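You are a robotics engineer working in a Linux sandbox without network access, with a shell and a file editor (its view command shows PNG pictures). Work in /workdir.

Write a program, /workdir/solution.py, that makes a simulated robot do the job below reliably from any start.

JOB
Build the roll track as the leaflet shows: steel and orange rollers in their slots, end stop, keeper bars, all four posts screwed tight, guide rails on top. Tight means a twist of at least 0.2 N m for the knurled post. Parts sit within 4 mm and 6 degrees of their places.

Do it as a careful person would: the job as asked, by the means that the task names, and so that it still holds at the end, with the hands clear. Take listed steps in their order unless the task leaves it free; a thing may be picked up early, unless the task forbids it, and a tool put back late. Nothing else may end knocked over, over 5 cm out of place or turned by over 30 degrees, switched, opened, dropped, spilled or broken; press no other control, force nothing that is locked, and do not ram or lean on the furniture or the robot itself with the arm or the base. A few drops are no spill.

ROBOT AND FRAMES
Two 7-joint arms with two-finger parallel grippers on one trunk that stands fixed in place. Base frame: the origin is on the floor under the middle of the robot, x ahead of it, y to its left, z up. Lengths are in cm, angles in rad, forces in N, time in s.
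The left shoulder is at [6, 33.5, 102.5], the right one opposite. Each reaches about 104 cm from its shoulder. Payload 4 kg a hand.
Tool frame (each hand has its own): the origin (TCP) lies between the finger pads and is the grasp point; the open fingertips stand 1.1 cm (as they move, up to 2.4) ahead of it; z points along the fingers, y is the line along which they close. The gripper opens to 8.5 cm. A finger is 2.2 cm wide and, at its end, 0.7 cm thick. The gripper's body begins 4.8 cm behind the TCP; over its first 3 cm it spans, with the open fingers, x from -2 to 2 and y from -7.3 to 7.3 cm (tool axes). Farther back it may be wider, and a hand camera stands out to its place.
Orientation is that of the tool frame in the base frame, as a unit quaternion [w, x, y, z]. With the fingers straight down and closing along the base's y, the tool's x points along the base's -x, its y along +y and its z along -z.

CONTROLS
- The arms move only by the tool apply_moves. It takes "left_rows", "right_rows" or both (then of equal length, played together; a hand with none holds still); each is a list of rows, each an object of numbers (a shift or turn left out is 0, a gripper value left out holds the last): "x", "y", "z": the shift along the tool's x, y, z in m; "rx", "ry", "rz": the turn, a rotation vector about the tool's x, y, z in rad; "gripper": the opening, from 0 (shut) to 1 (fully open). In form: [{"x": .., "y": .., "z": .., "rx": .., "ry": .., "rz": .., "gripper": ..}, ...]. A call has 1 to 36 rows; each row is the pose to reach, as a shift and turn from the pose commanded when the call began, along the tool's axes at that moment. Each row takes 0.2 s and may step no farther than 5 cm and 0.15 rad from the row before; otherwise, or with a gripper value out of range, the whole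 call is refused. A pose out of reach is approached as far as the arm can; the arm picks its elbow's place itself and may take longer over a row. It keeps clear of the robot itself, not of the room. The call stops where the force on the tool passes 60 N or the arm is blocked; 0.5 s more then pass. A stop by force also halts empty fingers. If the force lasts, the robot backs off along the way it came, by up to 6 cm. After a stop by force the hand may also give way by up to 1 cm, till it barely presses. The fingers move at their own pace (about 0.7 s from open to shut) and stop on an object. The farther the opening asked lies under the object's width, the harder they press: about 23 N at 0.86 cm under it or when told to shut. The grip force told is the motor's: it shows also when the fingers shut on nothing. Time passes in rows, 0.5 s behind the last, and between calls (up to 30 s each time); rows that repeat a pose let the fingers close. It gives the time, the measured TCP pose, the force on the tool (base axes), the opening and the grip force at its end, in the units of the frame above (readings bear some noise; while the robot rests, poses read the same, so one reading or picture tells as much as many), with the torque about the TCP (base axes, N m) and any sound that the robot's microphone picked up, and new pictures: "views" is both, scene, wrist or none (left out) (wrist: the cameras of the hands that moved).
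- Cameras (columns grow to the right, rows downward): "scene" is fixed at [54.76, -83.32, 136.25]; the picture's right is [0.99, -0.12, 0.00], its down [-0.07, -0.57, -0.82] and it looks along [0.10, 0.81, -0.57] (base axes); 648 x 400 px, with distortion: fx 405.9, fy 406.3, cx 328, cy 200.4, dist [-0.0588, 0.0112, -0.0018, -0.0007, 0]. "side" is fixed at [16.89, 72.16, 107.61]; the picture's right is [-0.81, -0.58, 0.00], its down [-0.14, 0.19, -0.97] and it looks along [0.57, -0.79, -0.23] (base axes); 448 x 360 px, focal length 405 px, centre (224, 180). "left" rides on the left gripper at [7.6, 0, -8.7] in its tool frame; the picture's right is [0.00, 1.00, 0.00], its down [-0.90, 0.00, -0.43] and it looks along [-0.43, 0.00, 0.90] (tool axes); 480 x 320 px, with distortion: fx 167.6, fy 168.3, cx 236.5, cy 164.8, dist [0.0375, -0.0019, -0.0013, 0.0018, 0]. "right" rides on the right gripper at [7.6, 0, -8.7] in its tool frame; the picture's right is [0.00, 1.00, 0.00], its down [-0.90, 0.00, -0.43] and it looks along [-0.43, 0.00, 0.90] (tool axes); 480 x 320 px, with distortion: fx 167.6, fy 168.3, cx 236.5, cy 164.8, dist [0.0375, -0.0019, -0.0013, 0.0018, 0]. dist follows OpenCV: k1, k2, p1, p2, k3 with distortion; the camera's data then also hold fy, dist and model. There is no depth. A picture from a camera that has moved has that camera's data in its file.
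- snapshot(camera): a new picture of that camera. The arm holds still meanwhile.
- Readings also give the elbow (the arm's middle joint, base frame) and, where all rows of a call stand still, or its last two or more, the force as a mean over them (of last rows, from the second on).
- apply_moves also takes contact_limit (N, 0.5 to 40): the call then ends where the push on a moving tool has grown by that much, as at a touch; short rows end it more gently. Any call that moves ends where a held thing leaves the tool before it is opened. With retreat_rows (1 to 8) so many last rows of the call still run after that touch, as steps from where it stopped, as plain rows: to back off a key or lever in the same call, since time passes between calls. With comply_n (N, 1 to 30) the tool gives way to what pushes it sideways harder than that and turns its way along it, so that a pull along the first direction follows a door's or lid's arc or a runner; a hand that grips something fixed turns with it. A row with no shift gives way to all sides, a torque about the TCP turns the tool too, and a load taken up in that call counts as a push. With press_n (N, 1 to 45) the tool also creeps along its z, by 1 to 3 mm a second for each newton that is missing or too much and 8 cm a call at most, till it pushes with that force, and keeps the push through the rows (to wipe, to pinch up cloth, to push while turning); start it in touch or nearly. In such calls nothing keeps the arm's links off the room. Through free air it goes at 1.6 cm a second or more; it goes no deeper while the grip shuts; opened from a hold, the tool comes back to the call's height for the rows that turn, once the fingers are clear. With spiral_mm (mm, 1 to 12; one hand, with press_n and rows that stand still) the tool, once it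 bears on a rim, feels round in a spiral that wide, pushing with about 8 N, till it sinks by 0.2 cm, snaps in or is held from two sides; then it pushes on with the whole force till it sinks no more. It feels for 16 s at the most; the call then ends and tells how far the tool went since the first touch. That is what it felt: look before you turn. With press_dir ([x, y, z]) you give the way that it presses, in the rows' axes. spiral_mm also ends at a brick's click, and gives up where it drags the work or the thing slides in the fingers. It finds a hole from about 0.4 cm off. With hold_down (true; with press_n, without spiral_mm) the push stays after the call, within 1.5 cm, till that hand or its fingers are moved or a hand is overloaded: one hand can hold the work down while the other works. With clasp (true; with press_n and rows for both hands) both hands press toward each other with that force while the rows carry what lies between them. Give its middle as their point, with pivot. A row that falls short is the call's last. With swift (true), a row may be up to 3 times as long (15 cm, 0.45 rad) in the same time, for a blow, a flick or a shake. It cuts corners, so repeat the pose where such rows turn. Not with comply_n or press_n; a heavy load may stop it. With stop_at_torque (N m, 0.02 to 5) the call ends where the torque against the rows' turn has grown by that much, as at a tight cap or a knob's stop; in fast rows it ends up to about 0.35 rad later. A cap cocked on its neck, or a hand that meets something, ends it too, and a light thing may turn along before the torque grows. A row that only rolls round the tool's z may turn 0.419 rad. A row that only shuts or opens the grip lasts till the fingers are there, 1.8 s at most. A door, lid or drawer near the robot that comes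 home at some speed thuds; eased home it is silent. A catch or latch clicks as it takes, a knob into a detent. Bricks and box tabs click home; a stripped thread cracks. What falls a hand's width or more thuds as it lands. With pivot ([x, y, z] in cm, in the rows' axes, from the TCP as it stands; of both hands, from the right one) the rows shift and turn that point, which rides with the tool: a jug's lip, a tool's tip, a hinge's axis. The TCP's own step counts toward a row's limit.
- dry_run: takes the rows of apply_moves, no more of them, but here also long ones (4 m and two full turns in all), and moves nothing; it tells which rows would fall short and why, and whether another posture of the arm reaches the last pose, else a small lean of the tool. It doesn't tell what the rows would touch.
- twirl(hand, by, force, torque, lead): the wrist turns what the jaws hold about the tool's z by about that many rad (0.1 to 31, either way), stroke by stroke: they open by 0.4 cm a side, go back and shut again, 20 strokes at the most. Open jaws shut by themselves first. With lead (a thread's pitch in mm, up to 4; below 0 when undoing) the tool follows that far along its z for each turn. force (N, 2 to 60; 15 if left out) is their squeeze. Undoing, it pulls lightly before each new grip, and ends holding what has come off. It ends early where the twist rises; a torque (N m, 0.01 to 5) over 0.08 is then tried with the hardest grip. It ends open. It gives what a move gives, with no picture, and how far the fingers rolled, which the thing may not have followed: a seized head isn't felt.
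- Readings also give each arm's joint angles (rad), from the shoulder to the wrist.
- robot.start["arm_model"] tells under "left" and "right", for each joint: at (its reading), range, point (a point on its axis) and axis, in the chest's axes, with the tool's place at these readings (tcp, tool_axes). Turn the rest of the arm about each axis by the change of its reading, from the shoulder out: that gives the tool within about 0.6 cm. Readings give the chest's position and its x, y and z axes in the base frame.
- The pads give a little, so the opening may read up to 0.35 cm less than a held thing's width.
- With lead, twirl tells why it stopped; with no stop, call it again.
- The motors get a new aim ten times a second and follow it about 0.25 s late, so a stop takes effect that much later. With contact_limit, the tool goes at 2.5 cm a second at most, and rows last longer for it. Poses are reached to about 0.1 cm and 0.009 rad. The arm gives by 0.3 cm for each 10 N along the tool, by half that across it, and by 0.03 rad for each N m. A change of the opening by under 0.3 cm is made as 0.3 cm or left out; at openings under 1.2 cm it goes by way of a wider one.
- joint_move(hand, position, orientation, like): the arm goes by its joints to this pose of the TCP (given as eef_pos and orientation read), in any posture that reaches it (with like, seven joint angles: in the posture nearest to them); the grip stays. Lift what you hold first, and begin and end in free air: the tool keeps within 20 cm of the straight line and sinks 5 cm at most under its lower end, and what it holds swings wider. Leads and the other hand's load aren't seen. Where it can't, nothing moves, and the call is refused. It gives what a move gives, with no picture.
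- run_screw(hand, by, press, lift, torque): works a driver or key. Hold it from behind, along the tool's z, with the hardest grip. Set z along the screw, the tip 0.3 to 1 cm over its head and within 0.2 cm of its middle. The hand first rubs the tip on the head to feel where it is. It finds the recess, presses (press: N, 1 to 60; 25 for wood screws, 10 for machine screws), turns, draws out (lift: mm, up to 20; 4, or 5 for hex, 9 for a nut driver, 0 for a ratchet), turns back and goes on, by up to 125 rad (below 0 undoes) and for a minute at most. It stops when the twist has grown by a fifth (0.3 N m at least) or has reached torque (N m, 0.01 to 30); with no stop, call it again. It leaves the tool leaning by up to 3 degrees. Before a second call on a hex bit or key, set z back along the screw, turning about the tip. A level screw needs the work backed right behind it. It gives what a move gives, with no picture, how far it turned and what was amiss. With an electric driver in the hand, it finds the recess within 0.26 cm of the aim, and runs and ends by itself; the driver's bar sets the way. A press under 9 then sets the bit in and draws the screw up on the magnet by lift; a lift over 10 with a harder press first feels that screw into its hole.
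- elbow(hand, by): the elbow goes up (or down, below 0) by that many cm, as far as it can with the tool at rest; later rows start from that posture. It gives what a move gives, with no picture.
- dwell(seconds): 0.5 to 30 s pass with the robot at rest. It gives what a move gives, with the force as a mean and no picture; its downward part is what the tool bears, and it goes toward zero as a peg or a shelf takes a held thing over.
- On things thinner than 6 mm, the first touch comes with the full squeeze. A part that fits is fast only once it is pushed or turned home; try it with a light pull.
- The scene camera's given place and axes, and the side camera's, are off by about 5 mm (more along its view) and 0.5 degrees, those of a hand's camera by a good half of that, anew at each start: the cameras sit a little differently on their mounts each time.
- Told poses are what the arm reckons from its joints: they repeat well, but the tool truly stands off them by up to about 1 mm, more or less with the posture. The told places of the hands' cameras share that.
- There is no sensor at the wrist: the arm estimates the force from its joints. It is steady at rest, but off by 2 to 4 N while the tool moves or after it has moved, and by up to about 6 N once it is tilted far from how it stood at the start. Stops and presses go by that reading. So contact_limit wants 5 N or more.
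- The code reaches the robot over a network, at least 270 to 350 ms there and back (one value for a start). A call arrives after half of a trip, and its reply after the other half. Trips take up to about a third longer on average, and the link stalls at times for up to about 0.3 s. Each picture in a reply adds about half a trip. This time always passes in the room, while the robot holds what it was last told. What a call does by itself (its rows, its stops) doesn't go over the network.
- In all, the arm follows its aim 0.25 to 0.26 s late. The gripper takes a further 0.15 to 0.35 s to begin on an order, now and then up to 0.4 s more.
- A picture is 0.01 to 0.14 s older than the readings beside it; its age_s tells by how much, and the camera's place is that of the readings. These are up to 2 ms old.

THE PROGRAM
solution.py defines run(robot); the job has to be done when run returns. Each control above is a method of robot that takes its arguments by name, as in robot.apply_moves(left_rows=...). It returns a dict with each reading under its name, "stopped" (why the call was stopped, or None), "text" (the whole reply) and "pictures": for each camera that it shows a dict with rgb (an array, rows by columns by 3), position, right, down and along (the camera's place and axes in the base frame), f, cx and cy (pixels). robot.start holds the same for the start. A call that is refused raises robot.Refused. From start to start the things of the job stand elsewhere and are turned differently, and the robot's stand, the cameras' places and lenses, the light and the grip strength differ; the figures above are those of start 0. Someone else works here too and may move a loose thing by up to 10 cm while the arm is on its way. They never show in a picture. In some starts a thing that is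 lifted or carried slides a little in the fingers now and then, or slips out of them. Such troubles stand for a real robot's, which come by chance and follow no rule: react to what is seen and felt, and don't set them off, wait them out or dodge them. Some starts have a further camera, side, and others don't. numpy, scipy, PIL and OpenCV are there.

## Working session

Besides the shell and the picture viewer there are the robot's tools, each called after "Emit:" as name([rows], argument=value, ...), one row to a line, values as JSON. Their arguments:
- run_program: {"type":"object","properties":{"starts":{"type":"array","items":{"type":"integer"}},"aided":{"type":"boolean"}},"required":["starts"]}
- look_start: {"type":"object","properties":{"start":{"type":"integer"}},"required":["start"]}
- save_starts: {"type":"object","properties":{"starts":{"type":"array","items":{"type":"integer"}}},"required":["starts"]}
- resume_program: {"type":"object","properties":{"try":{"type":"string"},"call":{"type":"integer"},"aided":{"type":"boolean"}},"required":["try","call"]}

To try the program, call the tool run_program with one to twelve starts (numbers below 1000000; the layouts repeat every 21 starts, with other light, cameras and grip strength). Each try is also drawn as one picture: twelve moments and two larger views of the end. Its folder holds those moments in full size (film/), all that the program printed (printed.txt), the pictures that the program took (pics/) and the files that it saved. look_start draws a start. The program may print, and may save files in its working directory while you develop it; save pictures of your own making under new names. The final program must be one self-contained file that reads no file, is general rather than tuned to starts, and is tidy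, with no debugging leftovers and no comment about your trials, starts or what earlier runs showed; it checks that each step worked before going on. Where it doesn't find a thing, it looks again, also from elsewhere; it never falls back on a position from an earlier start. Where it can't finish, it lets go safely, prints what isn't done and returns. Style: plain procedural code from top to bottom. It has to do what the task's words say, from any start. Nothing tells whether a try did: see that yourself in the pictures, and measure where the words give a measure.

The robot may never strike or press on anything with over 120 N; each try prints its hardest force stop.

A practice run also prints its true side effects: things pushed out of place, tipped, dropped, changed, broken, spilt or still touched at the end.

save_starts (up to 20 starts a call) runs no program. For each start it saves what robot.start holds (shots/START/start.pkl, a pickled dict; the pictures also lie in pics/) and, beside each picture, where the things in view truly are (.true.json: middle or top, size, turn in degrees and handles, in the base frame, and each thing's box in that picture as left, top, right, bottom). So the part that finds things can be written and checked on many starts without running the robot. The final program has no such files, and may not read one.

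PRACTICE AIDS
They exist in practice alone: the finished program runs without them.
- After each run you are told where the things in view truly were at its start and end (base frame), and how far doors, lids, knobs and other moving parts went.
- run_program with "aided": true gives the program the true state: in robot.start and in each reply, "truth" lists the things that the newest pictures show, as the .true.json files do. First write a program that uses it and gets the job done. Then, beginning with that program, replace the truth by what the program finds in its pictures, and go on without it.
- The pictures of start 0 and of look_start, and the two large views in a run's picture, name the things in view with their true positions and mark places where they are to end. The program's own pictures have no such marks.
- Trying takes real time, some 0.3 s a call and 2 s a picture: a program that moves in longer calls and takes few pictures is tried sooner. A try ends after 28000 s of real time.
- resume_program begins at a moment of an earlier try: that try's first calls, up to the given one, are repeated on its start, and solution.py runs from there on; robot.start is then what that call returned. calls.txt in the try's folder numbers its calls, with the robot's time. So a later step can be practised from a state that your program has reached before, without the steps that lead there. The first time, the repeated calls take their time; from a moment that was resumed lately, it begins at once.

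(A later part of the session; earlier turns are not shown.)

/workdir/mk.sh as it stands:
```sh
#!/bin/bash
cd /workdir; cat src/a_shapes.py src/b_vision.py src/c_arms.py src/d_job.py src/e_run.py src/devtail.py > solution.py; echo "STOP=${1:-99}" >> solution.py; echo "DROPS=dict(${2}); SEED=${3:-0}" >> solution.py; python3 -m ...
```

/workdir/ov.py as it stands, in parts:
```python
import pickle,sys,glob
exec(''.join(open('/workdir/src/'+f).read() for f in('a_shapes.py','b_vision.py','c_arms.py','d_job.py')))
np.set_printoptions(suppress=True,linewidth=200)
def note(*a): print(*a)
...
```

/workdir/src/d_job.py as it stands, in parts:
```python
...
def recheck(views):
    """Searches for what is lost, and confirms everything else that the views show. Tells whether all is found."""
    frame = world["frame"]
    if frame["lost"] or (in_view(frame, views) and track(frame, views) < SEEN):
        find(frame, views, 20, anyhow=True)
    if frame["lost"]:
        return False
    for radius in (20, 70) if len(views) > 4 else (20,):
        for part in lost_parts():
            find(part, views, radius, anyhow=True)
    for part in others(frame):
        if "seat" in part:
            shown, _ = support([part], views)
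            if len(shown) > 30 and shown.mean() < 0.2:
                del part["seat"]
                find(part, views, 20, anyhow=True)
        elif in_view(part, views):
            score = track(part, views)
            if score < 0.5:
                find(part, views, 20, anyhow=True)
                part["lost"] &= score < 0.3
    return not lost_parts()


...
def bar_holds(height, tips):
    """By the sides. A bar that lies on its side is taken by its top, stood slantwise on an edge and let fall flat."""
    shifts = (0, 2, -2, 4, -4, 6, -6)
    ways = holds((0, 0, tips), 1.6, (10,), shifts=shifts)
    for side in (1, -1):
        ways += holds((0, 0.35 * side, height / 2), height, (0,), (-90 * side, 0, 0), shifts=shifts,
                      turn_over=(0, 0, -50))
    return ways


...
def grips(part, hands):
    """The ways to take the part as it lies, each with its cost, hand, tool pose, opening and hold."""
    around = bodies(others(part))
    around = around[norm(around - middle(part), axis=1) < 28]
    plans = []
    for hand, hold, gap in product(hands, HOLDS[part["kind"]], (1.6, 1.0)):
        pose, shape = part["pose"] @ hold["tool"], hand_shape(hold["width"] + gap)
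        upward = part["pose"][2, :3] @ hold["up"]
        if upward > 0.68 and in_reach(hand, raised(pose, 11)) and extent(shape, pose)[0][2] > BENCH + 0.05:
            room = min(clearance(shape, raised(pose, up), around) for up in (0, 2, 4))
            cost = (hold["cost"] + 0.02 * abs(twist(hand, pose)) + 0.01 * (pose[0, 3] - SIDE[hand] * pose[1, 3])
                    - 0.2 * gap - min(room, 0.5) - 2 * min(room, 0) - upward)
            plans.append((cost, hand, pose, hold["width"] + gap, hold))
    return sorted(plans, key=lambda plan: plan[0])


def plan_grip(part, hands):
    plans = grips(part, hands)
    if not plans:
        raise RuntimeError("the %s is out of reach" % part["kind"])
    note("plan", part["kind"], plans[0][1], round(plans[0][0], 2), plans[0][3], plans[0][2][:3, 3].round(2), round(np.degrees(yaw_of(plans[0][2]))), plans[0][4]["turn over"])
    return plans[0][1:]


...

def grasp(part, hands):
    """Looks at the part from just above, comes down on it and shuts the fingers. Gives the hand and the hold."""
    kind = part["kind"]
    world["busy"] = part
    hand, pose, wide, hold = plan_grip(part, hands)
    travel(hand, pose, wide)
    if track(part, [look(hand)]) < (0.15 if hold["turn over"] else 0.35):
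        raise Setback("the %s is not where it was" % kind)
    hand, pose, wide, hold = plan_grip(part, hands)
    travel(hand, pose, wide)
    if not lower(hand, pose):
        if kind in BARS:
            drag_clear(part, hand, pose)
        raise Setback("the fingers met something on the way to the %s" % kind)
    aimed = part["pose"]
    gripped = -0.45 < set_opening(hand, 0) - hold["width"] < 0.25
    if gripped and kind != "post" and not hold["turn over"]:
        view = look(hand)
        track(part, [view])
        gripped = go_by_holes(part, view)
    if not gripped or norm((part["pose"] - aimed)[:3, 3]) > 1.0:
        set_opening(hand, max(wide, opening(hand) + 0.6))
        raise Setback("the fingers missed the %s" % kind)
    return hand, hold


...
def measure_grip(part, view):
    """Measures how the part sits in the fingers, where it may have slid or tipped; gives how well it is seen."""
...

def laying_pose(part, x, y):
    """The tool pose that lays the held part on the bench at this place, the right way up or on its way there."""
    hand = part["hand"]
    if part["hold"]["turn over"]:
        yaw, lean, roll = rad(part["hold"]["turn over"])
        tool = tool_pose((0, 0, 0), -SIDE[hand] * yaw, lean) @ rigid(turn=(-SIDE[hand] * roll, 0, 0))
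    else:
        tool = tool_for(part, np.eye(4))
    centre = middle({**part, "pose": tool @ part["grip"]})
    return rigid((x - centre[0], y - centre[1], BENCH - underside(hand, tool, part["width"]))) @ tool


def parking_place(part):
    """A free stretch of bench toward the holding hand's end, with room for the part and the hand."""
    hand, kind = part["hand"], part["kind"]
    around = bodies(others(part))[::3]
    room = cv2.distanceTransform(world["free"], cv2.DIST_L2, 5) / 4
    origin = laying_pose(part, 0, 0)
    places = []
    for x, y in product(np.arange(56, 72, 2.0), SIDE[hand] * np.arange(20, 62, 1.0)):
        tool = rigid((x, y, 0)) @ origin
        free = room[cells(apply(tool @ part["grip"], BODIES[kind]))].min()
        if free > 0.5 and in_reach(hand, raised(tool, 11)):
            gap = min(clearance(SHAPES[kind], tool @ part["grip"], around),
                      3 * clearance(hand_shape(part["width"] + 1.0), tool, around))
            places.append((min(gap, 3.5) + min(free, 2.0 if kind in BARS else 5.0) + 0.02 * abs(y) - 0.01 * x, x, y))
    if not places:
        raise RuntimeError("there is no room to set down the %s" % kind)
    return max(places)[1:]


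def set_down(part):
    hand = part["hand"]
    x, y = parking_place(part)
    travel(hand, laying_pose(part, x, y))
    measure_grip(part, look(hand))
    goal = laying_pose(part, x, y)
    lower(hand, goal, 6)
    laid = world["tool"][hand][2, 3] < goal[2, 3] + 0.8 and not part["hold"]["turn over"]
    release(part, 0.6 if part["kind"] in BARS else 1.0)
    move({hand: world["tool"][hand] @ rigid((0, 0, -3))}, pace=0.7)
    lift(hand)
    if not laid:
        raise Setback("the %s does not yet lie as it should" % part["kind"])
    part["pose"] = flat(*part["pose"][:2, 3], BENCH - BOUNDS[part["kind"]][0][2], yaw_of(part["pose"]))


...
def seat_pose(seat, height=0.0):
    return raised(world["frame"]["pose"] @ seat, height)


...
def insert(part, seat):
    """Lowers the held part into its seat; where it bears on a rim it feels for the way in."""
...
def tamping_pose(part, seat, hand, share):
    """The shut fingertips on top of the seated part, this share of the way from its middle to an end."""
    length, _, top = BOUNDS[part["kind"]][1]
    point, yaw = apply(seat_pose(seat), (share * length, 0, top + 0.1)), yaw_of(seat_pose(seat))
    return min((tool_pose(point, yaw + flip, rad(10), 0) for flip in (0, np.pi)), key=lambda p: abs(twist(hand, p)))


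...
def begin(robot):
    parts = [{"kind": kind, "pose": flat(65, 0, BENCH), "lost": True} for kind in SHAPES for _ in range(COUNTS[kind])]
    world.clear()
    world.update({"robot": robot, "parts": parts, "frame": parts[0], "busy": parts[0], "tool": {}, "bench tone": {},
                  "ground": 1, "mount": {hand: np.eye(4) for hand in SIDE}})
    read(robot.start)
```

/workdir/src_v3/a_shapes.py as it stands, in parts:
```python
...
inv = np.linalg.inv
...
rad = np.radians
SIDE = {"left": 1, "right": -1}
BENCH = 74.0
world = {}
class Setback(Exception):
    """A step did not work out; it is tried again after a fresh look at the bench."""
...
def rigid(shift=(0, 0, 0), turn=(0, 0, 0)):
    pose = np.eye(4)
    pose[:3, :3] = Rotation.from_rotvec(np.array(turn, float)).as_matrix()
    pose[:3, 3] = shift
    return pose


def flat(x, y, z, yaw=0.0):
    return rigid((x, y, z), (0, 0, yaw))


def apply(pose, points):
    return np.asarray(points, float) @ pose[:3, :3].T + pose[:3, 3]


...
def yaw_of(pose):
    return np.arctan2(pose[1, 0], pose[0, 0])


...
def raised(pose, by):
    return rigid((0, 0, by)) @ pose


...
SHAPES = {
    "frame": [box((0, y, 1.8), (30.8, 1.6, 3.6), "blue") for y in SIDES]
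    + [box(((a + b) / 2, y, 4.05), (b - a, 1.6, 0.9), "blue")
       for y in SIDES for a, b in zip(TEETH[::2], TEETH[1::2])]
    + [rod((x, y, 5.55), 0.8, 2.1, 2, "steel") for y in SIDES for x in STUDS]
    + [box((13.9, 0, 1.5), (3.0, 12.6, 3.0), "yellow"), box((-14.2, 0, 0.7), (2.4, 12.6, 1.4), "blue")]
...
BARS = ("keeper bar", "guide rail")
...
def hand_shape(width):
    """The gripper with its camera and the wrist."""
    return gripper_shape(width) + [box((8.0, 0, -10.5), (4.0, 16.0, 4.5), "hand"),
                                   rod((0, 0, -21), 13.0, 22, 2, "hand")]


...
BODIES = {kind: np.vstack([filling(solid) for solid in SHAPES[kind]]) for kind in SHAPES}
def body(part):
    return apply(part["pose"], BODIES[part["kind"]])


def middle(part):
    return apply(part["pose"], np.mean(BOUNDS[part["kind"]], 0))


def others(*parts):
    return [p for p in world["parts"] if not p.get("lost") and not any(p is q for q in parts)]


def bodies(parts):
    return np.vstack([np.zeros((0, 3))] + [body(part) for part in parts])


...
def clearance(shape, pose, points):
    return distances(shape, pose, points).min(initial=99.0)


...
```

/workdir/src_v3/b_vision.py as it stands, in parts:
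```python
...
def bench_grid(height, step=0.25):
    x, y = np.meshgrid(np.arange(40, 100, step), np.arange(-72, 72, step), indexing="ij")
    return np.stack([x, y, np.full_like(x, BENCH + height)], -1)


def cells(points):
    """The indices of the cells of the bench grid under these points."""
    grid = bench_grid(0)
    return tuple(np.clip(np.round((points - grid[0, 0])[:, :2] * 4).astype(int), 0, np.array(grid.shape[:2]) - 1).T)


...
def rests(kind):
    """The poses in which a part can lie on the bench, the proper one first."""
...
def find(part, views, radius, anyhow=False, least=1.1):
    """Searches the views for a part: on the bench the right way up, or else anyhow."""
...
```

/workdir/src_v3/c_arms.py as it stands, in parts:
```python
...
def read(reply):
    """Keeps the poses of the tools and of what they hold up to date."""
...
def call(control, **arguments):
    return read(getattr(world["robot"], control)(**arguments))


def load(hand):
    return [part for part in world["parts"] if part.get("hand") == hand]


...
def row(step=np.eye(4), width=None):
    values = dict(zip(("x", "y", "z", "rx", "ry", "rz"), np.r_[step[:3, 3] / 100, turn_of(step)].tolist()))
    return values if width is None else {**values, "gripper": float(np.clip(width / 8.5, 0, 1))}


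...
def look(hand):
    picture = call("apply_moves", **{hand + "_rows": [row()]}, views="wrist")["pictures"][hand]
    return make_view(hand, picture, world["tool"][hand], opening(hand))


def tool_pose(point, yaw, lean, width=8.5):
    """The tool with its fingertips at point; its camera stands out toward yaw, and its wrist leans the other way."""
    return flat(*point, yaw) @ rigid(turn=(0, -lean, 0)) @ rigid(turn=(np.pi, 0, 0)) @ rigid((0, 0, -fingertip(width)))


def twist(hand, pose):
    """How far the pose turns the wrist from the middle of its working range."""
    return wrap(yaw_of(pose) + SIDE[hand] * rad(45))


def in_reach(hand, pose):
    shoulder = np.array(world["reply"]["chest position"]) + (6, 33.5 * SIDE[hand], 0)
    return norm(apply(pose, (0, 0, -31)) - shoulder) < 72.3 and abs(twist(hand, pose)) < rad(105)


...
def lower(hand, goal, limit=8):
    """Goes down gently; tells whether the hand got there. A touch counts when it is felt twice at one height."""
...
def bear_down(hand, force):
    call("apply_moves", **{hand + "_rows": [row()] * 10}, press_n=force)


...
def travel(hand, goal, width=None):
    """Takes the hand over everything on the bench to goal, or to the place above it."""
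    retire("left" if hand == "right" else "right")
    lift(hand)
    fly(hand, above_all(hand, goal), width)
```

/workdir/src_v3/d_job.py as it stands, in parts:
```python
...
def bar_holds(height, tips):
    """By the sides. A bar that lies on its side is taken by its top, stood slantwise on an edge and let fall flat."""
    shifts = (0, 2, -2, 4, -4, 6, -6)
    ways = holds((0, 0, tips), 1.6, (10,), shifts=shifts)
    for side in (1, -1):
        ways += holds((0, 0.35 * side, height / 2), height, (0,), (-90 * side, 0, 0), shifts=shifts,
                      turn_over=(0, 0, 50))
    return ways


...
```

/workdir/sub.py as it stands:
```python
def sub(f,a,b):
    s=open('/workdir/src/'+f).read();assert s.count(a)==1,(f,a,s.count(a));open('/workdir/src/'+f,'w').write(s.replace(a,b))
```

View /workdir/runs/030_start114/film.png

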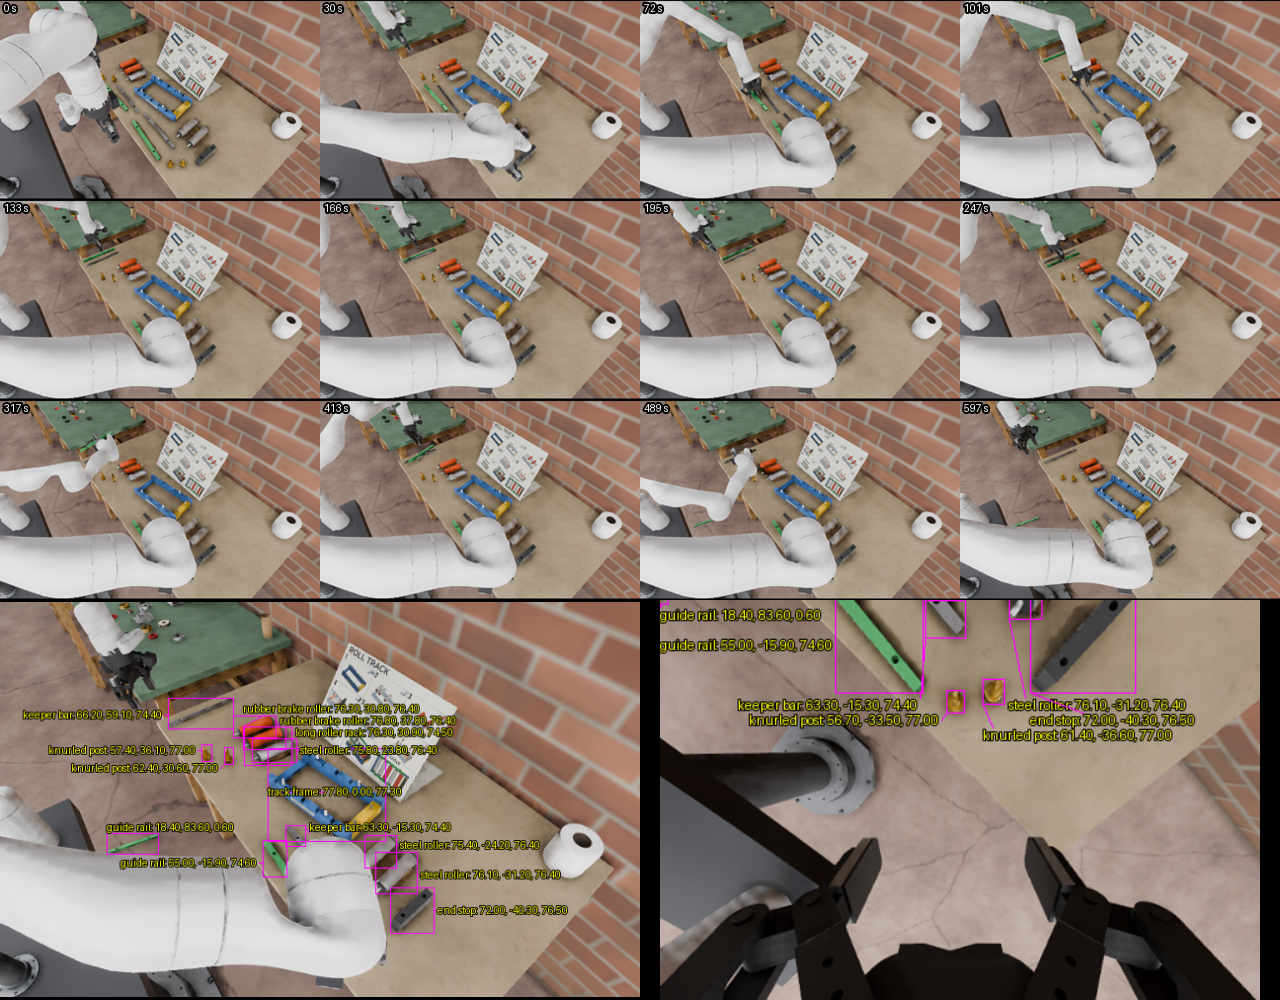

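View /workdir/runs/030_start103/film.png

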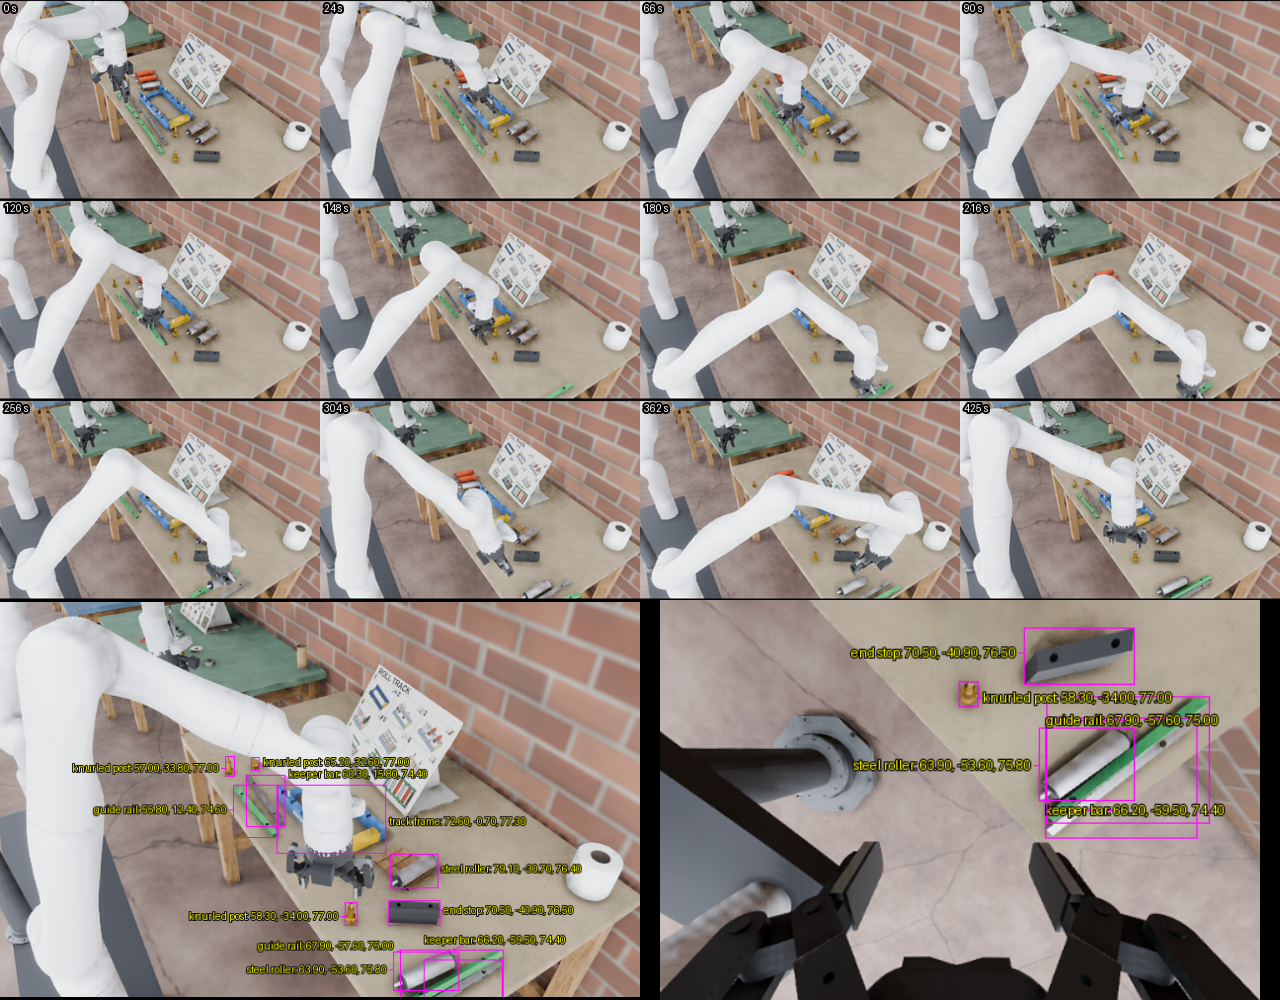

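```bash
cd /workdir; grep -vE "^track (orange|post|end|frame)" runs/030_start103/log.txt | awk '/== step 1 /{f=1} f' | cut -c1-200 | head -130; ls runs/030_start103/film
```

```text
== step 1 park ['steel roller'] after call 14
plan guide rail right -1.38 3.2 [ 55.71 -15.56  76.82] 88 None
 #15 61s apply_moves  l n9 [47.85, 42.1, 99.04] F[1.1, -0.7, 0.9] w8.52 T-0.13 J-0.2,1.1 
 #16 65s apply_moves  r n17 [55.8, -15.49, 85.41] F[2.7, -0.2, -0.4] w3.24 T0.07 J-0.4,1.1 
 #17 66s apply_moves {'views': 'wrist'} r n1 [55.8, -15.49, 85.4] F[2.5, -0.2, -0.4] w3.24 T0.07 J-0.4,1.1 
track guide rail 0.97 [0.06 0.03 0.  ] -0.08
plan guide rail right -1.38 3.2 [ 55.77 -15.54  76.82] 87 None
 #18 68s apply_moves  r n2 [55.73, -15.58, 85.29] F[2.4, 0.4, -0.5] w3.24 T0.0 J-0.4,1.1 
 #19 73s apply_moves {'contact_limit': 8} r n17 [55.88, -15.49, 77.67] F[1.8, 1.0, 1.0] w3.24 T0.0 J-0.4,1.1 stopped in row 17 (right hand): the forc
 #20 74s apply_moves {'contact_limit': 8} r n2 [55.88, -15.52, 77.68] F[2.6, 1.4, -0.1] w3.24 T0.01 J-0.4,1.1 stopped in row 2 (right hand): the force
drag {0: np.float64(2.31439508887538), 3: np.float64(-0.4105490617778529), -3: np.float64(2.55942729560012)}
SETBACK the fingers met something on the way to the guide rail
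 #21 76s apply_moves  r n6 [55.81, -15.48, 85.4] F[2.0, 2.5, -1.7] w3.24 T-0.1 J-0.4,1.1 
 #22 81s apply_moves  r n17 [49.69, -3.08, 94.8] F[1.2, 0.9, 0.4] w8.52 T-0.19 J0.3,-0.8 
 #23 82s apply_moves {'views': 'wrist'} r n1 [49.71, -3.09, 94.8] F[1.0, 0.9, 0.5] w8.52 T-0.19 J0.3,-0.8 
 #24 84s apply_moves  r n8 [41.56, -21.19, 94.94] F[1.0, 0.9, -0.7] w8.52 T-0.24 J0.3,-0.6 
 #25 85s apply_moves {'views': 'wrist'} r n1 [41.58, -21.14, 94.93] F[1.0, 0.9, -0.6] w8.52 T-0.24 J0.3,-0.6 
 #26 90s apply_moves  r n17 [56.09, -29.44, 94.98] F[-0.1, 0.8, -1.6] w8.52 T-0.1 J-0.3,1.6 
 #27 91s apply_moves {'views': 'wrist'} r n1 [56.07, -29.43, 94.99] F[-0.3, 0.8, -1.6] w8.52 T-0.11 J-0.3,1.6 
find guide rail 62 2.3 [ 54.21 -17.76  74.6 ] [-0. -0.  1.] 88
track steel roller 0.54 [ 0.04 -0.    0.  ] 0.18
track steel roller 0.45 [ 0.08 -0.    0.  ] 0.3
find steel roller 36 1.25 [ 79.06 -30.66  76.5 ] [ 0. -0.  1.] 6
track keeper bar 0.95 [-0.09 -0.01 -0.  ] 0.01
track keeper bar 0.97 [-0.04 -0.02 -0.  ] 0.12
track guide rail 0.98 [ 0.  0. -0.] -0.0
track guide rail 0.96 [-0.1  -0.04  0.  ] 0.13
plan guide rail right -1.42 3.2 [ 54.2  -18.17  76.81] 88 None
 #28 105s apply_moves  r n6 [54.12, -18.12, 85.31] F[2.3, 0.1, 0.6] w3.21 T-0.02 J-0.3,1.3 
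 #29 106s apply_moves {'views': 'wrist'} r n1 [54.11, -18.15, 85.34] F[2.3, -0.1, 0.5] w3.21 T-0.01 J-0.3,1.3 
track guide rail 0.97 [ 0.07 -0.01  0.  ] 0.03
plan guide rail right -1.42 3.2 [ 54.27 -18.18  76.81] 88 None
 #30 108s apply_moves  r n2 [54.26, -18.2, 85.35] F[1.9, 0.3, -1.0] w3.21 T-0.04 J-0.3,1.3 
 #31 112s apply_moves {'contact_limit': 8} r n18 [54.33, -18.13, 76.78] F[2.7, 0.7, 0.4] w3.21 T0.05 J-0.2,1.3 
 #32 114s apply_moves  r n1 [54.33, -18.11, 76.81] F[2.3, 1.8, 0.6] w1.59 T0.03 J-0.2,1.3 
 #33 115s apply_moves {'views': 'wrist'} r n1 [54.33, -18.15, 76.81] F[1.9, 0.9, -0.4] w1.59 T-0.14 J-0.2,1.3 
track guide rail 0.82 [0.08 0.04 0.  ] -0.14
holes guide rail 16 0.89 0.89 0.0
 #34 117s apply_moves {'contact_limit': 15} r n3 [54.3, -18.16, 77.88] F[1.9, -0.8, -1.9] w1.59 T-0.11 J-0.2,1.3 
 #35 120s apply_moves  r n6 [54.32, -18.11, 85.69] F[1.7, 1.6, -1.7] w1.59 T0.03 J-0.2,1.3 
 #36 124s apply_moves  r n18 [65.59, -61.05, 85.55] F[1.9, 2.3, -0.7] w1.59 T-0.21 J0.2,0.6 
 #37 125s apply_moves {'views': 'wrist'} r n1 [65.59, -60.99, 85.62] F[1.9, 2.5, -0.8] w1.59 T-0.21 J0.2,0.6 
grip guide rail 0.72 0.93 [-0.05  0.01  0.01] loose 0.79 [-0.04  0.01  0.15] 0.3
holes guide rail 16 0.73 0.73 0.0
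 #38 130s apply_moves {'contact_limit': 6} r n18 [65.59, -61.0, 76.83] F[1.2, 2.2, 0.4] w1.59 T-0.18 J0.2,0.7 
 #39 132s apply_moves  r n1 [65.61, -60.96, 76.83] F[1.0, 1.3, -0.6] w2.16 T-0.14 J0.2,0.7 
 #40 134s apply_moves  r n5 [65.06, -60.96, 79.78] F[1.1, 1.5, -0.9] w2.16 T-0.29 J0.2,0.7 
 #41 135s apply_moves  r n4 [65.11, -60.97, 85.45] F[1.2, 1.5, -1.2] w2.16 T-0.13 J0.2,0.7 
plan keeper bar right -1.19 3.2 [ 60.04 -18.22  76.77] 86 None
 #42 140s apply_moves  r n18 [60.09, -18.2, 85.26] F[1.7, -0.3, -0.3] w3.15 T-0.06 J-0.2,1.3 
 #43 142s apply_moves {'views': 'wrist'} r n1 [60.09, -18.2, 85.26] F[1.7, -0.3, -0.4] w3.15 T-0.07 J-0.2,1.3 
track keeper bar 0.96 [0.13 0.05 0.  ] -0.14
plan keeper bar right -1.19 3.2 [ 60.15 -18.17  76.77] 85 None
 #44 144s apply_moves  r n2 [60.17, -18.21, 85.38] F[2.5, -0.9, -0.8] w3.15 T-0.05 J-0.2,1.3 
 #45 148s apply_moves {'contact_limit': 8} r n18 [60.15, -18.15, 76.76] F[2.3, 0.6, 0.2] w3.15 T0.03 J-0.2,1.3 
 #46 150s apply_moves  r n1 [60.15, -18.15, 76.75] F[2.3, 0.6, 0.5] w1.59 T0.0 J-0.2,1.3 
 #47 151s apply_moves {'views': 'wrist'} r n1 [60.14, -18.15, 76.75] F[2.1, 0.6, 0.9] w1.59 T0.05 J-0.2,1.3 
track keeper bar 0.95 [-0.03 -0.12  0.  ] 0.18
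holes keeper bar 16 0.97 0.97 0.0
 #48 152s apply_moves {'contact_limit': 15} r n3 [60.1, -18.15, 77.74] F[1.9, 0.7, -2.3] w1.59 T0.12 J-0.2,1.3 
 #49 155s apply_moves  r n6 [60.13, -18.15, 85.71] F[1.5, 0.4, -2.2] w1.59 T-0.05 J-0.2,1.3 
 #50 159s apply_moves  r n16 [59.65, -55.0, 85.36] F[0.9, 2.7, -1.4] w1.59 T-0.23 J0.2,0.7 
 #51 160s apply_moves {'views': 'wrist'} r n1 [59.66, -54.98, 85.39] F[0.9, 2.6, -1.5] w1.59 T-0.22 J0.2,0.7 
grip keeper bar 0.81 0.94 [-0.01  0.02 -0.01] loose 0.81 [ 0.03  0.04 -0.05] 0.1
holes keeper bar 16 0.98 0.98 0.0
 #52 165s apply_moves {'contact_limit': 6} r n18 [59.72, -54.94, 76.74] F[1.5, 1.3, 0.2] w1.59 T-0.16 J0.2,0.7 
 #53 167s apply_moves  r n1 [59.72, -54.94, 76.75] F[1.1, 1.1, 0.3] w2.19 T-0.17 J0.2,0.7 
 #54 169s apply_moves  r n5 [59.15, -55.0, 79.74] F[1.6, 2.1, -1.2] w2.19 T-0.28 J0.2,0.7 
 #55 171s apply_moves  r n4 [59.18, -54.92, 85.4] F[2.7, 0.8, -1.3] w2.19 T-0.34 J0.2,0.7 
== step 2 crowd ['steel roller'] after call 55
 #56 172s apply_moves  r n3 [65.63, -52.06, 85.17] F[2.7, 0.0, -0.6] w0.00 T-0.18 J0.2,0.5 
 #57 176s apply_moves {'contact_limit': 8} r n17 [65.57, -51.92, 76.77] F[1.7, 0.4, 0.5] w0.00 T-0.06 J0.2,0.6 
 #58 180s apply_moves  r n12 [65.61, -57.61, 76.78] F[0.2, 3.5, 1.2] w0.00 T-0.21 J0.2,0.6 
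 #59 181s apply_moves  r n2 [65.58, -56.89, 76.76] F[0.4, -0.4, -0.2] w0.00 T-0.22 J0.2,0.6 
 #60 183s apply_moves  r n6 [65.61, -56.87, 85.42] F[2.5, 0.2, -1.7] w0.00 T-0.34 J0.2,0.6 
 #61 186s apply_moves  r n12 [57.66, -32.0, 94.93] F[2.0, 0.3, -0.4] w8.52 T-0.27 J0.3,0.1 
 #62 187s apply_moves {'views': 'wrist'} r n1 [57.67, -32.02, 94.9] F[2.1, 0.3, -0.6] w8.52 T-0.26 J0.3,0.1 
 #63 190s apply_moves  r n8 [49.61, -50.04, 94.82] F[2.0, 2.2, -0.3] w8.52 T-0.16 J0.2,0.8 
 #64 191s apply_moves {'views': 'wrist'} r n1 [49.62, -50.0, 94.81] F[2.1, 2.2, -0.4] w8.52 T-0.16 J0.2,0.8 
 #65 195s apply_moves  r n17 [62.0, -58.21, 95.01] F[0.7, 0.0, -0.8] w8.52 T0.05 J-0.1,2.1 
 #66 196s apply_moves {'views': 'wrist'} r n1 [61.98, -58.24, 95.04] F[0.7, 0.1, -0.7] w8.52 T0.05 J-0.1,2.1 
track steel roller 0.49 [ 0.2   0.19 -0.  ] 0.46
find steel roller 36 1.52 [ 78.39 -23.92  77.45] [0.17 0.11 0.98] 4
track steel roller 0.59 [ 0.21  0.12 -0.  ] 1.35
track keeper bar 0.9 [ 0.01 -0.03 -0.  ] -0.08
track guide rail 0.96 [ 0.01  0.04 -0.  ] 0.17
CROWDED [ 66.01 -59.09  74.45] [ 65.98 -61.    74.6 ]
== step 3 take ['steel roller'] after call 66
plan guide rail right -0.5 2.6 [ 65.57 -61.    76.81] 0 None
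 #67 205s apply_moves  r n17 [65.52, -61.06, 85.33] F[1.7, 1.3, 0.6] w2.61 T-0.11 J0.3,0.7 
 #68 206s apply_moves {'views': 'wrist'} r n1 [65.51, -61.07, 85.34] F[1.7, 1.5, 0.3] w2.61 T-0.12 J0.3,0.7 
track guide rail 0.97 [-0.  0.  0.] -0.21
plan guide rail right -0.5 2.6 [ 65.56 -60.99  76.82] 0 None
 #69 208s apply_moves  r n2 [65.56, -60.93, 85.33] F[1.2, 0.5, 0.0] w2.61 T-0.09 J0.3,0.7 
 #70 212s apply_moves {'contact_limit': 8} r n18 [65.58, -61.06, 77.41] F[0.8, 2.2, 2.2] w2.61 T-0.13 J0.3,0.7 stopped in row 18 (right hand): the forc
 #71 214s apply_moves {'contact_limit': 8} r n2 [65.61, -61.05, 77.38] F[-0.7, 2.7, 8.8] w2.61 T-0.22 J0.3,0.7 
 #72 215s apply_moves  r n1 [65.74, -60.9, 77.44] F[1.7, 2.0, 8.5] w1.59 T-0.04 J0.3,0.7 
 #73 216s apply_moves {'views': 'wrist'} r n1 [65.74, -60.9, 77.44] F[1.7, 2.0, 8.4] w1.59 T-0.01 J0.3,0.7 
track guide rail 0.94 [-0.15  0.07  0.  ] 0.92
holes guide rail 16 0.42 0.8 0.3
 #74 218s apply_moves {'contact_limit': 15} r n3 [65.55, -61.0, 77.74] F[1.1, 0.9, -1.8] w1.59 T-0.11 J0.3,0.7 
 #75 220s apply_moves  r n6 [65.51, -60.97, 86.36] F[2.0, 0.6, -0.7] w1.59 T-0.26 J0.3,0.7 
 #76 222s apply_moves  r n4 [65.68, -52.96, 86.31] F[1.7, 0.2, -0.3] w1.59 T-0.21 J0.3,0.6 
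 #77 223s apply_moves {'views': 'wrist'} r n1 [65.68, -53.0, 86.27] F[1.7, -0.2, -0.6] w1.59 T-0.2 J0.3,0.6 
grip guide rail 0.72 0.94 [-0.25  0.03  0.01] loose 0.76 [ 0.01  0.03 -0.02] -0.9
holes guide rail 16 0.42 0.65 0.2
 #78 228s apply_moves {'contact_limit': 6} r n18 [65.66, -52.97, 77.47] F[2.4, 0.3, 0.4] w1.59 T-0.08 J0.3,0.6 
 #79 230s apply_moves  r n1 [65.68, -52.97, 77.5] F[2.5, 0.4, 1.1] w2.16 T-0.08 J0.3,0.6 
 #80 232s apply_moves  r n5 [65.1, -53.0, 80.49] F[1.7, 1.4, -2.1] w2.16 T-0.27 J0.3,0.6 
 #81 233s apply_moves  r n4 [65.07, -52.96, 85.43] F[1.8, 1.7, -1.9] w2.16 T-0.19 J0.3,0.6 
TAKEN
== step 4 drop ['steel roller'] after call 81
plan steel roller right -1.22 5.2 [ 77.58 -24.15  78.8 ] 2 None
 #82 237s apply_moves  r n13 [77.65, -24.1, 85.37] F[0.9, 0.3, -0.4] w5.16 T-0.13 J0.2,0.3 
 #83 238s apply_moves {'views': 'wrist'} r n1 [77.64, -24.14, 85.4] F[0.8, 0.4, -0.5] w5.16 T-0.13 J0.2,0.3 
track steel roller 0.72 [-0.04  0.1  -0.  ] 1.59
plan steel roller right -1.22 5.2 [ 77.54 -24.08  78.79] 4 None
 #84 241s apply_moves  r n2 [77.53, -24.09, 85.59] F[2.5, 0.2, -1.0] w5.16 T-0.15 J0.2,0.4 
 #85 244s apply_moves {'contact_limit': 8} r n14 [77.58, -24.06, 78.68] F[1.7, 1.1, 0.5] w5.16 T-0.3 J0.1,0.4 
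 #86 246s apply_moves  r n1 [77.53, -24.05, 78.67] F[2.1, 1.4, 0.3] w3.57 T-0.17 J0.1,0.4 
 #87 247s apply_moves {'views': 'wrist'} r n1 [77.53, -24.06, 78.67] F[2.3, 1.4, 0.4] w3.57 T-0.17 J0.1,0.4 
track steel roller 0.5 [-0.3   0.06 -0.  ] 1.28
 #88 249s apply_moves {'contact_limit': 15} r n3 [77.54, -24.1, 79.73] F[1.8, 0.1, -2.8] w3.57 T-0.26 J0.2,0.4 
 #89 252s apply_moves  r n5 [77.59, -24.06, 86.76] F[2.5, 0.8, -3.0] w3.57 T-0.18 J0.2,0.3 
 #90 256s apply_moves  r n15 [63.75, -57.17, 86.01] F[3.0, 2.0, -1.1] w3.57 T-0.13 J0.3,0.7 
 #91 257s apply_moves {'views': 'wrist'} r n1 [63.76, -57.16, 86.02] F[3.0, 2.1, -1.1] w3.57 T-0.13 J0.3,0.7 
grip steel roller 0.41 0.46 [0.01 0.01 0.01] loose 0.58 [-0.16  0.06  0.4 ] -5.2
SLID
 #92 262s apply_moves {'contact_limit': 6} r n18 [63.54, -57.05, 78.13] F[2.0, 2.6, 0.3] w3.57 T-0.3 J0.1,0.9 stopped in row 18 (right hand): the forc
 #93 263s apply_moves {'contact_limit': 6} r n2 [63.5, -57.05, 78.13] F[1.4, 0.7, 1.1] w3.57 T-0.19 J0.1,0.9 stopped in row 2 (right hand): the force
00_0s.png
01_24s.png
02_66s.png
03_90s.png
04_120s.png
05_148s.png
06_180s.png
07_216s.png
08_256s.png
09_304s.png
10_362s.png
11_425s.png
```

```bash
cd /workdir; cat > /tmp/ed.py <<'EOF'
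import sys,re; sys.path.insert(0,'/workdir')
from sub import sub
f='d_job.py'
sub(f,'turn_over=(0, 0, -50))','turn_over=(0, 0, 50))')
sub(f,'''                find(part, views, 20, anyhow=True)
                part["lost"] &= score < 0.3''','''                find(part, views, 20, anyhow=True, least=1.1 if score < 0.3 else 1.7)
                part["lost"] &= score < 0.3''')
s=open('src/'+f).read()
a=s.index('def plan_grip(');b=s.index('def grasp(')
s=s[:a]+'''def pressing_pose(hand, point, yaw):
    """The shut fingertips at point, in line with a part that lies at this yaw."""
    return min((tool_pose(point, yaw + flip, rad(10), 0) for flip in (0, np.pi)), key=lambda p: abs(twist(hand, p)))


def drag_clear(part):
    """Drags a bar on the bench away from what lies close beside it, with the shut fingertips pressed on its top."""
    hand = "left" if middle(part)[1] > 0 else "right"
    pose, around = pressing_pose(hand, middle(part), yaw_of(part["pose"])), bodies(others(part))
    room = {}
    for by in (0, 3, -3):
        moved = {**part, "pose": rigid(by * pose[:3, 1]) @ part["pose"]}
        overhang = 1 - world["ground"][cells(body(moved))].mean() if by else 0
        room[by] = clearance(SHAPES[part["kind"]], moved["pose"], around) - 20 * overhang
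    note("drag", room)
    if part["kind"] in BARS and room[0] < 1.5 and middle(part)[2] < BENCH + 2.5:
        travel(hand, pose, 0)
        lower(hand, pose)
        bear_down(hand, 15)
        steps = np.linspace(0.1, 1, 10) * max((3, -3), key=room.get)
        call("apply_moves", **{hand + "_rows": [row(rigid((0, step, 0))) for step in steps]}, press_n=15)


def plan_grip(part, hands):
    plans = grips(part, hands)
    if not plans:
        drag_clear(part)
        raise Setback("no hand can take the %s as it lies" % part["kind"])
    note("plan", part["kind"], plans[0][1], round(plans[0][0], 2), plans[0][3], plans[0][2][:3, 3].round(2), round(np.degrees(yaw_of(plans[0][2]))), plans[0][4]["turn over"])
    return plans[0][1:]


'''+s[b:]
open('src/'+f,'w').write(s)
sub(f,'''        if kind in BARS:
            drag_clear(part, hand, pose)
''','''        world["blocked"].append(pose)
        drag_clear(part)
''')
sub(f,'''                    - 0.2 * gap - min(room, 0.5) - 2 * min(room, 0) - upward)
''','''                    - 0.2 * gap - min(room, 0.5) - 2 * min(room, 0) - upward
                    + 0.3 * sum(np.allclose(pose, tried, atol=0.5) for tried in world["blocked"]))
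''')
sub(f,'''"ground": 1, "mount"''','''"ground": 1, "blocked": [], "mount"''')
sub(f,'''    point, yaw = apply(seat_pose(seat), (share * length, 0, top + 0.1)), yaw_of(seat_pose(seat))
    return min((tool_pose(point, yaw + flip, rad(10), 0) for flip in (0, np.pi)), key=lambda p: abs(twist(hand, p)))
''','''    return pressing_pose(hand, apply(seat_pose(seat), (share * length, 0, top + 0.1)), yaw_of(seat_pose(seat)))
''')
sub(f,'''def laying_pose(part, x, y):
    """The tool pose that lays the held part on the bench at this place, the right way up or on its way there."""''',
'''def laying_pose(part, x, y, way):
    """The tool pose that lays the held part on the bench at this place, the right way up or tipped to one side."""''')
sub(f,'rigid(turn=(-SIDE[hand] * roll, 0, 0))','rigid(turn=(way * roll, 0, 0))')
sub(f,'''    origin = laying_pose(part, 0, 0)
    places = []
    for x, y in product(np.arange(56, 72, 2.0), SIDE[hand] * np.arange(20, 62, 1.0)):
        tool = rigid((x, y, 0)) @ origin
        free = room[cells(apply(tool @ part["grip"], BODIES[kind]))].min()
        if free > 0.5 and in_reach(hand, raised(tool, 11)):
            gap = min(clearance(SHAPES[kind], tool @ part["grip"], around),
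                      3 * clearance(hand_shape(part["width"] + 1.0), tool, around))
            places.append((min(gap, 3.5) + min(free, 2.0 if kind in BARS else 5.0) + 0.02 * abs(y) - 0.01 * x, x, y))
''','''    origins = {way: laying_pose(part, 0, 0, way) for way in ((1, -1) if part["hold"]["turn over"] else (1,))}
    places = []
    for x, y, way in product(np.arange(56, 72, 2.0), SIDE[hand] * np.arange(20, 62, 1.0), origins):
        tool = rigid((x, y, 0)) @ origins[way]
        free = room[cells(apply(tool @ part["grip"], BODIES[kind]))].min()
        if free > 0.5 and in_reach(hand, raised(tool @ rigid((0, 0, -3)), 8)):
            gap = min(clearance(SHAPES[kind], tool @ part["grip"], around),
                      3 * clearance(hand_shape(part["width"] + 1.0), tool, around))
            merit = min(gap, 3.5) + min(free, 2.0 if kind in BARS else 5.0) + 0.02 * abs(y) - 0.01 * x
            places.append((merit, x, y, way))
''')
sub(f,'''    x, y = parking_place(part)
    travel(hand, laying_pose(part, x, y))
    measure_grip(part, look(hand))
    goal = laying_pose(part, x, y)
''','''    spot = parking_place(part)
    travel(hand, laying_pose(part, *spot))
    measure_grip(part, look(hand))
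    goal = laying_pose(part, *spot)
''')
EOF
python3 /tmp/ed.py; cat > /tmp/t.py <<'EOF'
import sys; sys.path.insert(0,'/workdir')
from ov import *
import time
for run in ['030_start103','030_start104','030_start107','030_start109','030_start113','030_start114']:
    n,_,w=pickle.load(open('/workdir/runs/%s/cp02.pkl'%run,'rb'))
    world.clear();world.update(w);world['blocked']=[]
    world['reply']=pickle.load(open(sorted(glob.glob('/workdir/runs/%s/r0*.pkl'%run))[0],'rb'))
    g=bench_grid(0);G=world['ground']
    ys=g[0,:,1][G[100:110].mean(0)>.5]; xs=g[:,0,0][G[:,60:90].mean(1)>.5]
    print(run,'y',ys.min(),ys.max(),'x',xs.min(),xs.max())
    # tip-back of every bar, as if it lay on its side
    for p in [p for p in world['parts'] if p['kind'] in BARS]:
        keep=p['pose']; p['pose']=flat(*middle(p)[:2],BENCH,yaw_of(keep))@rests(p['kind'])[1]
        c,hand,pose,wide,hold=grips(p,SIDE)[0]
        p.update(hand=hand,hold=hold,grip=inv(pose)@p['pose'],width=hold['width'])
        t=time.time();spot=parking_place(p);tool=laying_pose(p,*spot);ar=bodies(others(p))
        print('  ',p['kind'],middle(p).round(0),hand,[float(s) for s in spot],round(clearance(SHAPES[p['kind']],tool@p['grip'],ar),1),round(clearance(hand_shape(2.5),tool,ar),1),round(time.time()-t,1))
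        p['hand']=None;p['pose']=keep
EOF
python3 /tmp/t.py
```

```text
030_start103 y -65.0 65.25 x 51.0 96.25
   keeper bar [61. 16. 75.] left [66.0, 61.0, 1.0] 22.3 6.5 2.2
   keeper bar [ 66. -55.  75.] right [64.0, -61.0, -1.0] -0.4 -0.2 1.5
   guide rail [ 66. -62.  75.] right [68.0, -54.0, -1.0] -0.6 -0.5 1.5
   guide rail [56. 12. 75.] left [66.0, 61.0, 1.0] 22.2 6.5 2.1
030_start104 y -65.0 64.75 x 51.25 95.25
   keeper bar [ 61. -14.  75.] right [66.0, -61.0, -1.0] 19.6 3.5 0.9
   keeper bar [66. 55. 75.] left [66.0, 58.0, 1.0] 1.3 0.8 0.9
   guide rail [ 56. -15.  75.] right [66.0, -61.0, -1.0] 19.5 3.5 0.9
   guide rail [66. 62. 75.] left [68.0, 49.0, 1.0] 4.2 -0.1 1.8
030_start107 y -64.75 64.75 x 51.5 99.75
   keeper bar [ 66. -52.  75.] right [66.0, -44.0, 1.0] 4.3 0.6 1.0
   keeper bar [62. 15. 75.] left [66.0, 61.0, 1.0] 22.0 5.8 1.0
   guide rail [ 66. -59.  75.] right [66.0, -44.0, 1.0] 4.2 0.2 1.0
   guide rail [56. 18. 75.] left [66.0, 61.0, 1.0] 21.9 5.9 0.9
030_start109 y -64.75 65.0 x 51.5 95.75
   keeper bar [ 66. -55.  75.] right [68.0, -55.0, -1.0] 4.3 1.8 2.0
   keeper bar [61. 15. 75.] left [66.0, 61.0, 1.0] 21.5 4.9 2.8
   guide rail [57. 13. 75.] left [66.0, 61.0, 1.0] 21.5 5.4 2.7
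   guide rail [ 66. -62.  75.] right [70.0, -49.0, -1.0] 4.1 1.2 2.0
030_start113 y -64.5 65.0 x 51.5 97.0
   keeper bar [66. 55. 75.] left [66.0, 58.0, 1.0] 1.3 0.9 0.9
   keeper bar [ 60. -12.  75.] right [66.0, -56.0, -1.0] 16.0 1.5 0.9
   guide rail [66. 62. 75.] left [66.0, 49.0, 1.0] 4.2 -0.2 0.9
   guide rail [ 55. -14.  75.] right [66.0, -56.0, -1.0] 15.9 1.5 0.9
030_start114 y -64.75 65.0 x 51.25 97.0
   keeper bar [66. 55. 75.] left [66.0, 57.0, 1.0] 2.2 1.2 2.5
   keeper bar [ 64. -15.  75.] right [66.0, -61.0, -1.0] 18.4 2.5 2.2
   guide rail [66. 62. 75.] left [66.0, 48.0, 1.0] 5.2 -0.0 2.2
   guide rail [ 56. -16.  75.] right [66.0, -61.0, -1.0] 18.3 2.5 1.7
```

```bash
cd /workdir; cat > /tmp/ed.py <<'EOF'
import sys,re; sys.path.insert(0,'/workdir')
from sub import sub
f='d_job.py'
sub(f,'''        free = room[cells(apply(tool @ part["grip"], BODIES[kind]))].min()
        if free > 0.5 and in_reach''','''        free = room[cells(apply(tool @ part["grip"], BODIES[kind]))]
        if free[np.abs(BODIES[kind][:, 0]) < 8].min() > 0.5 and in_reach''')
sub(f,'''            merit = min(gap, 3.5) + min(free, 2.0 if kind in BARS else 5.0) + 0.02 * abs(y) - 0.01 * x
            places.append((merit, x, y, way))
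''','''            merit = min(gap, 3.5) + 5 * min(gap, 0) + min(free.min(), 2.0 if kind in BARS else 5.0)
            places.append((merit + 0.02 * abs(y) - 0.01 * x, x, y, way))
''')
EOF
python3 /tmp/ed.py; cat >> /tmp/t.py <<'EOF'
        c,hand,pose,wide,hold=grips(p,SIDE)[0]
        p.update(hand=hand,hold=hold,grip=inv(pose)@p['pose'],width=hold['width'])
        print('      flat',[float(s) for s in parking_place(p)]); p['hand']=None
EOF
python3 /tmp/t.py
```

```text
030_start103 y -65.0 65.25 x 51.0 96.25
   keeper bar [61. 16. 75.] left [66.0, 61.0, 1.0] 22.3 6.5 3.3
      flat [66.0, 61.0, 1.0]
   keeper bar [ 66. -55.  75.] right [60.0, -47.0, 1.0] 1.9 0.6 2.2
      flat [66.0, -55.0, 1.0]
   guide rail [ 66. -62.  75.] right [60.0, -47.0, 1.0] 1.8 0.2 2.3
      flat [66.0, -61.0, 1.0]
   guide rail [56. 12. 75.] left [66.0, 61.0, 1.0] 22.2 6.5 3.2
      flat [66.0, 61.0, 1.0]
030_start104 y -65.0 64.75 x 51.25 95.25
   keeper bar [ 61. -14.  75.] right [66.0, -61.0, -1.0] 19.6 3.5 2.5
      flat [66.0, -61.0, 1.0]
   keeper bar [66. 55. 75.] left [66.0, 58.0, 1.0] 1.3 0.8 2.6
      flat [66.0, 55.0, 1.0]
   guide rail [ 56. -15.  75.] right [66.0, -61.0, -1.0] 19.5 3.5 2.6
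      flat [66.0, -61.0, 1.0]
   guide rail [66. 62. 75.] left [68.0, 49.0, 1.0] 4.2 -0.1 2.7
      flat [66.0, 61.0, 1.0]
030_start107 y -64.75 64.75 x 51.5 99.75
   keeper bar [ 66. -52.  75.] right [60.0, -42.0, 1.0] 3.2 1.5 2.0
      flat [66.0, -52.0, 1.0]
   keeper bar [62. 15. 75.] left [66.0, 61.0, 1.0] 22.0 5.8 2.0
      flat [66.0, 61.0, 1.0]
   guide rail [ 66. -59.  75.] right [66.0, -44.0, 1.0] 4.2 0.2 1.9
      flat [66.0, -58.0, 1.0]
   guide rail [56. 18. 75.] left [66.0, 61.0, 1.0] 21.9 5.9 2.1
      flat [66.0, 61.0, 1.0]
030_start109 y -64.75 65.0 x 51.5 95.75
   keeper bar [ 66. -55.  75.] right [68.0, -55.0, -1.0] 4.3 1.8 2.9
      flat [66.0, -55.0, 1.0]
   keeper bar [61. 15. 75.] left [66.0, 61.0, 1.0] 21.5 4.9 3.3
      flat [66.0, 61.0, 1.0]
   guide rail [57. 13. 75.] left [66.0, 61.0, 1.0] 21.5 5.4 2.6
      flat [66.0, 61.0, 1.0]
   guide rail [ 66. -62.  75.] right [70.0, -49.0, -1.0] 4.1 1.2 2.8
      flat [66.0, -61.0, 1.0]
030_start113 y -64.5 65.0 x 51.5 97.0
   keeper bar [66. 55. 75.] left [60.0, 52.0, 1.0] 7.3 1.2 1.9
      flat [66.0, 55.0, 1.0]
   keeper bar [ 60. -12.  75.] right [66.0, -56.0, -1.0] 16.0 1.5 1.7
      flat [66.0, -57.0, 1.0]
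   guide rail [66. 62. 75.] left [60.0, 51.0, 1.0] 2.2 1.0 1.9
      flat [66.0, 61.0, 1.0]
   guide rail [ 55. -14.  75.] right [66.0, -56.0, -1.0] 15.9 1.5 1.8
      flat [66.0, -57.0, 1.0]
030_start114 y -64.75 65.0 x 51.25 97.0
   keeper bar [66. 55. 75.] left [66.0, 57.0, 1.0] 2.2 1.2 3.0
      flat [66.0, 55.0, 1.0]
   keeper bar [ 64. -15.  75.] right [66.0, -61.0, -1.0] 18.4 2.5 2.4
      flat [66.0, -61.0, 1.0]
   guide rail [66. 62. 75.] left [66.0, 48.0, 1.0] 5.2 -0.0 3.2
      flat [66.0, 61.0, 1.0]
   guide rail [ 56. -16.  75.] right [66.0, -61.0, -1.0] 18.3 2.5 2.5
      flat [66.0, -61.0, 1.0]
```

```bash
cd /workdir; python3 fin.py; cp solution.py final_v2.py; ./mk.sh; tail -3 solution.py; df -h /workdir | tail -1
```

```text
unused top: set()
1458 lines; long: []
        note(traceback.format_exc()); print(traceback.format_exc()[-200:])
STOP=99
DROPS=dict(); SEED=0
/dev/vda        252G  6.1G   76G   8% /
```

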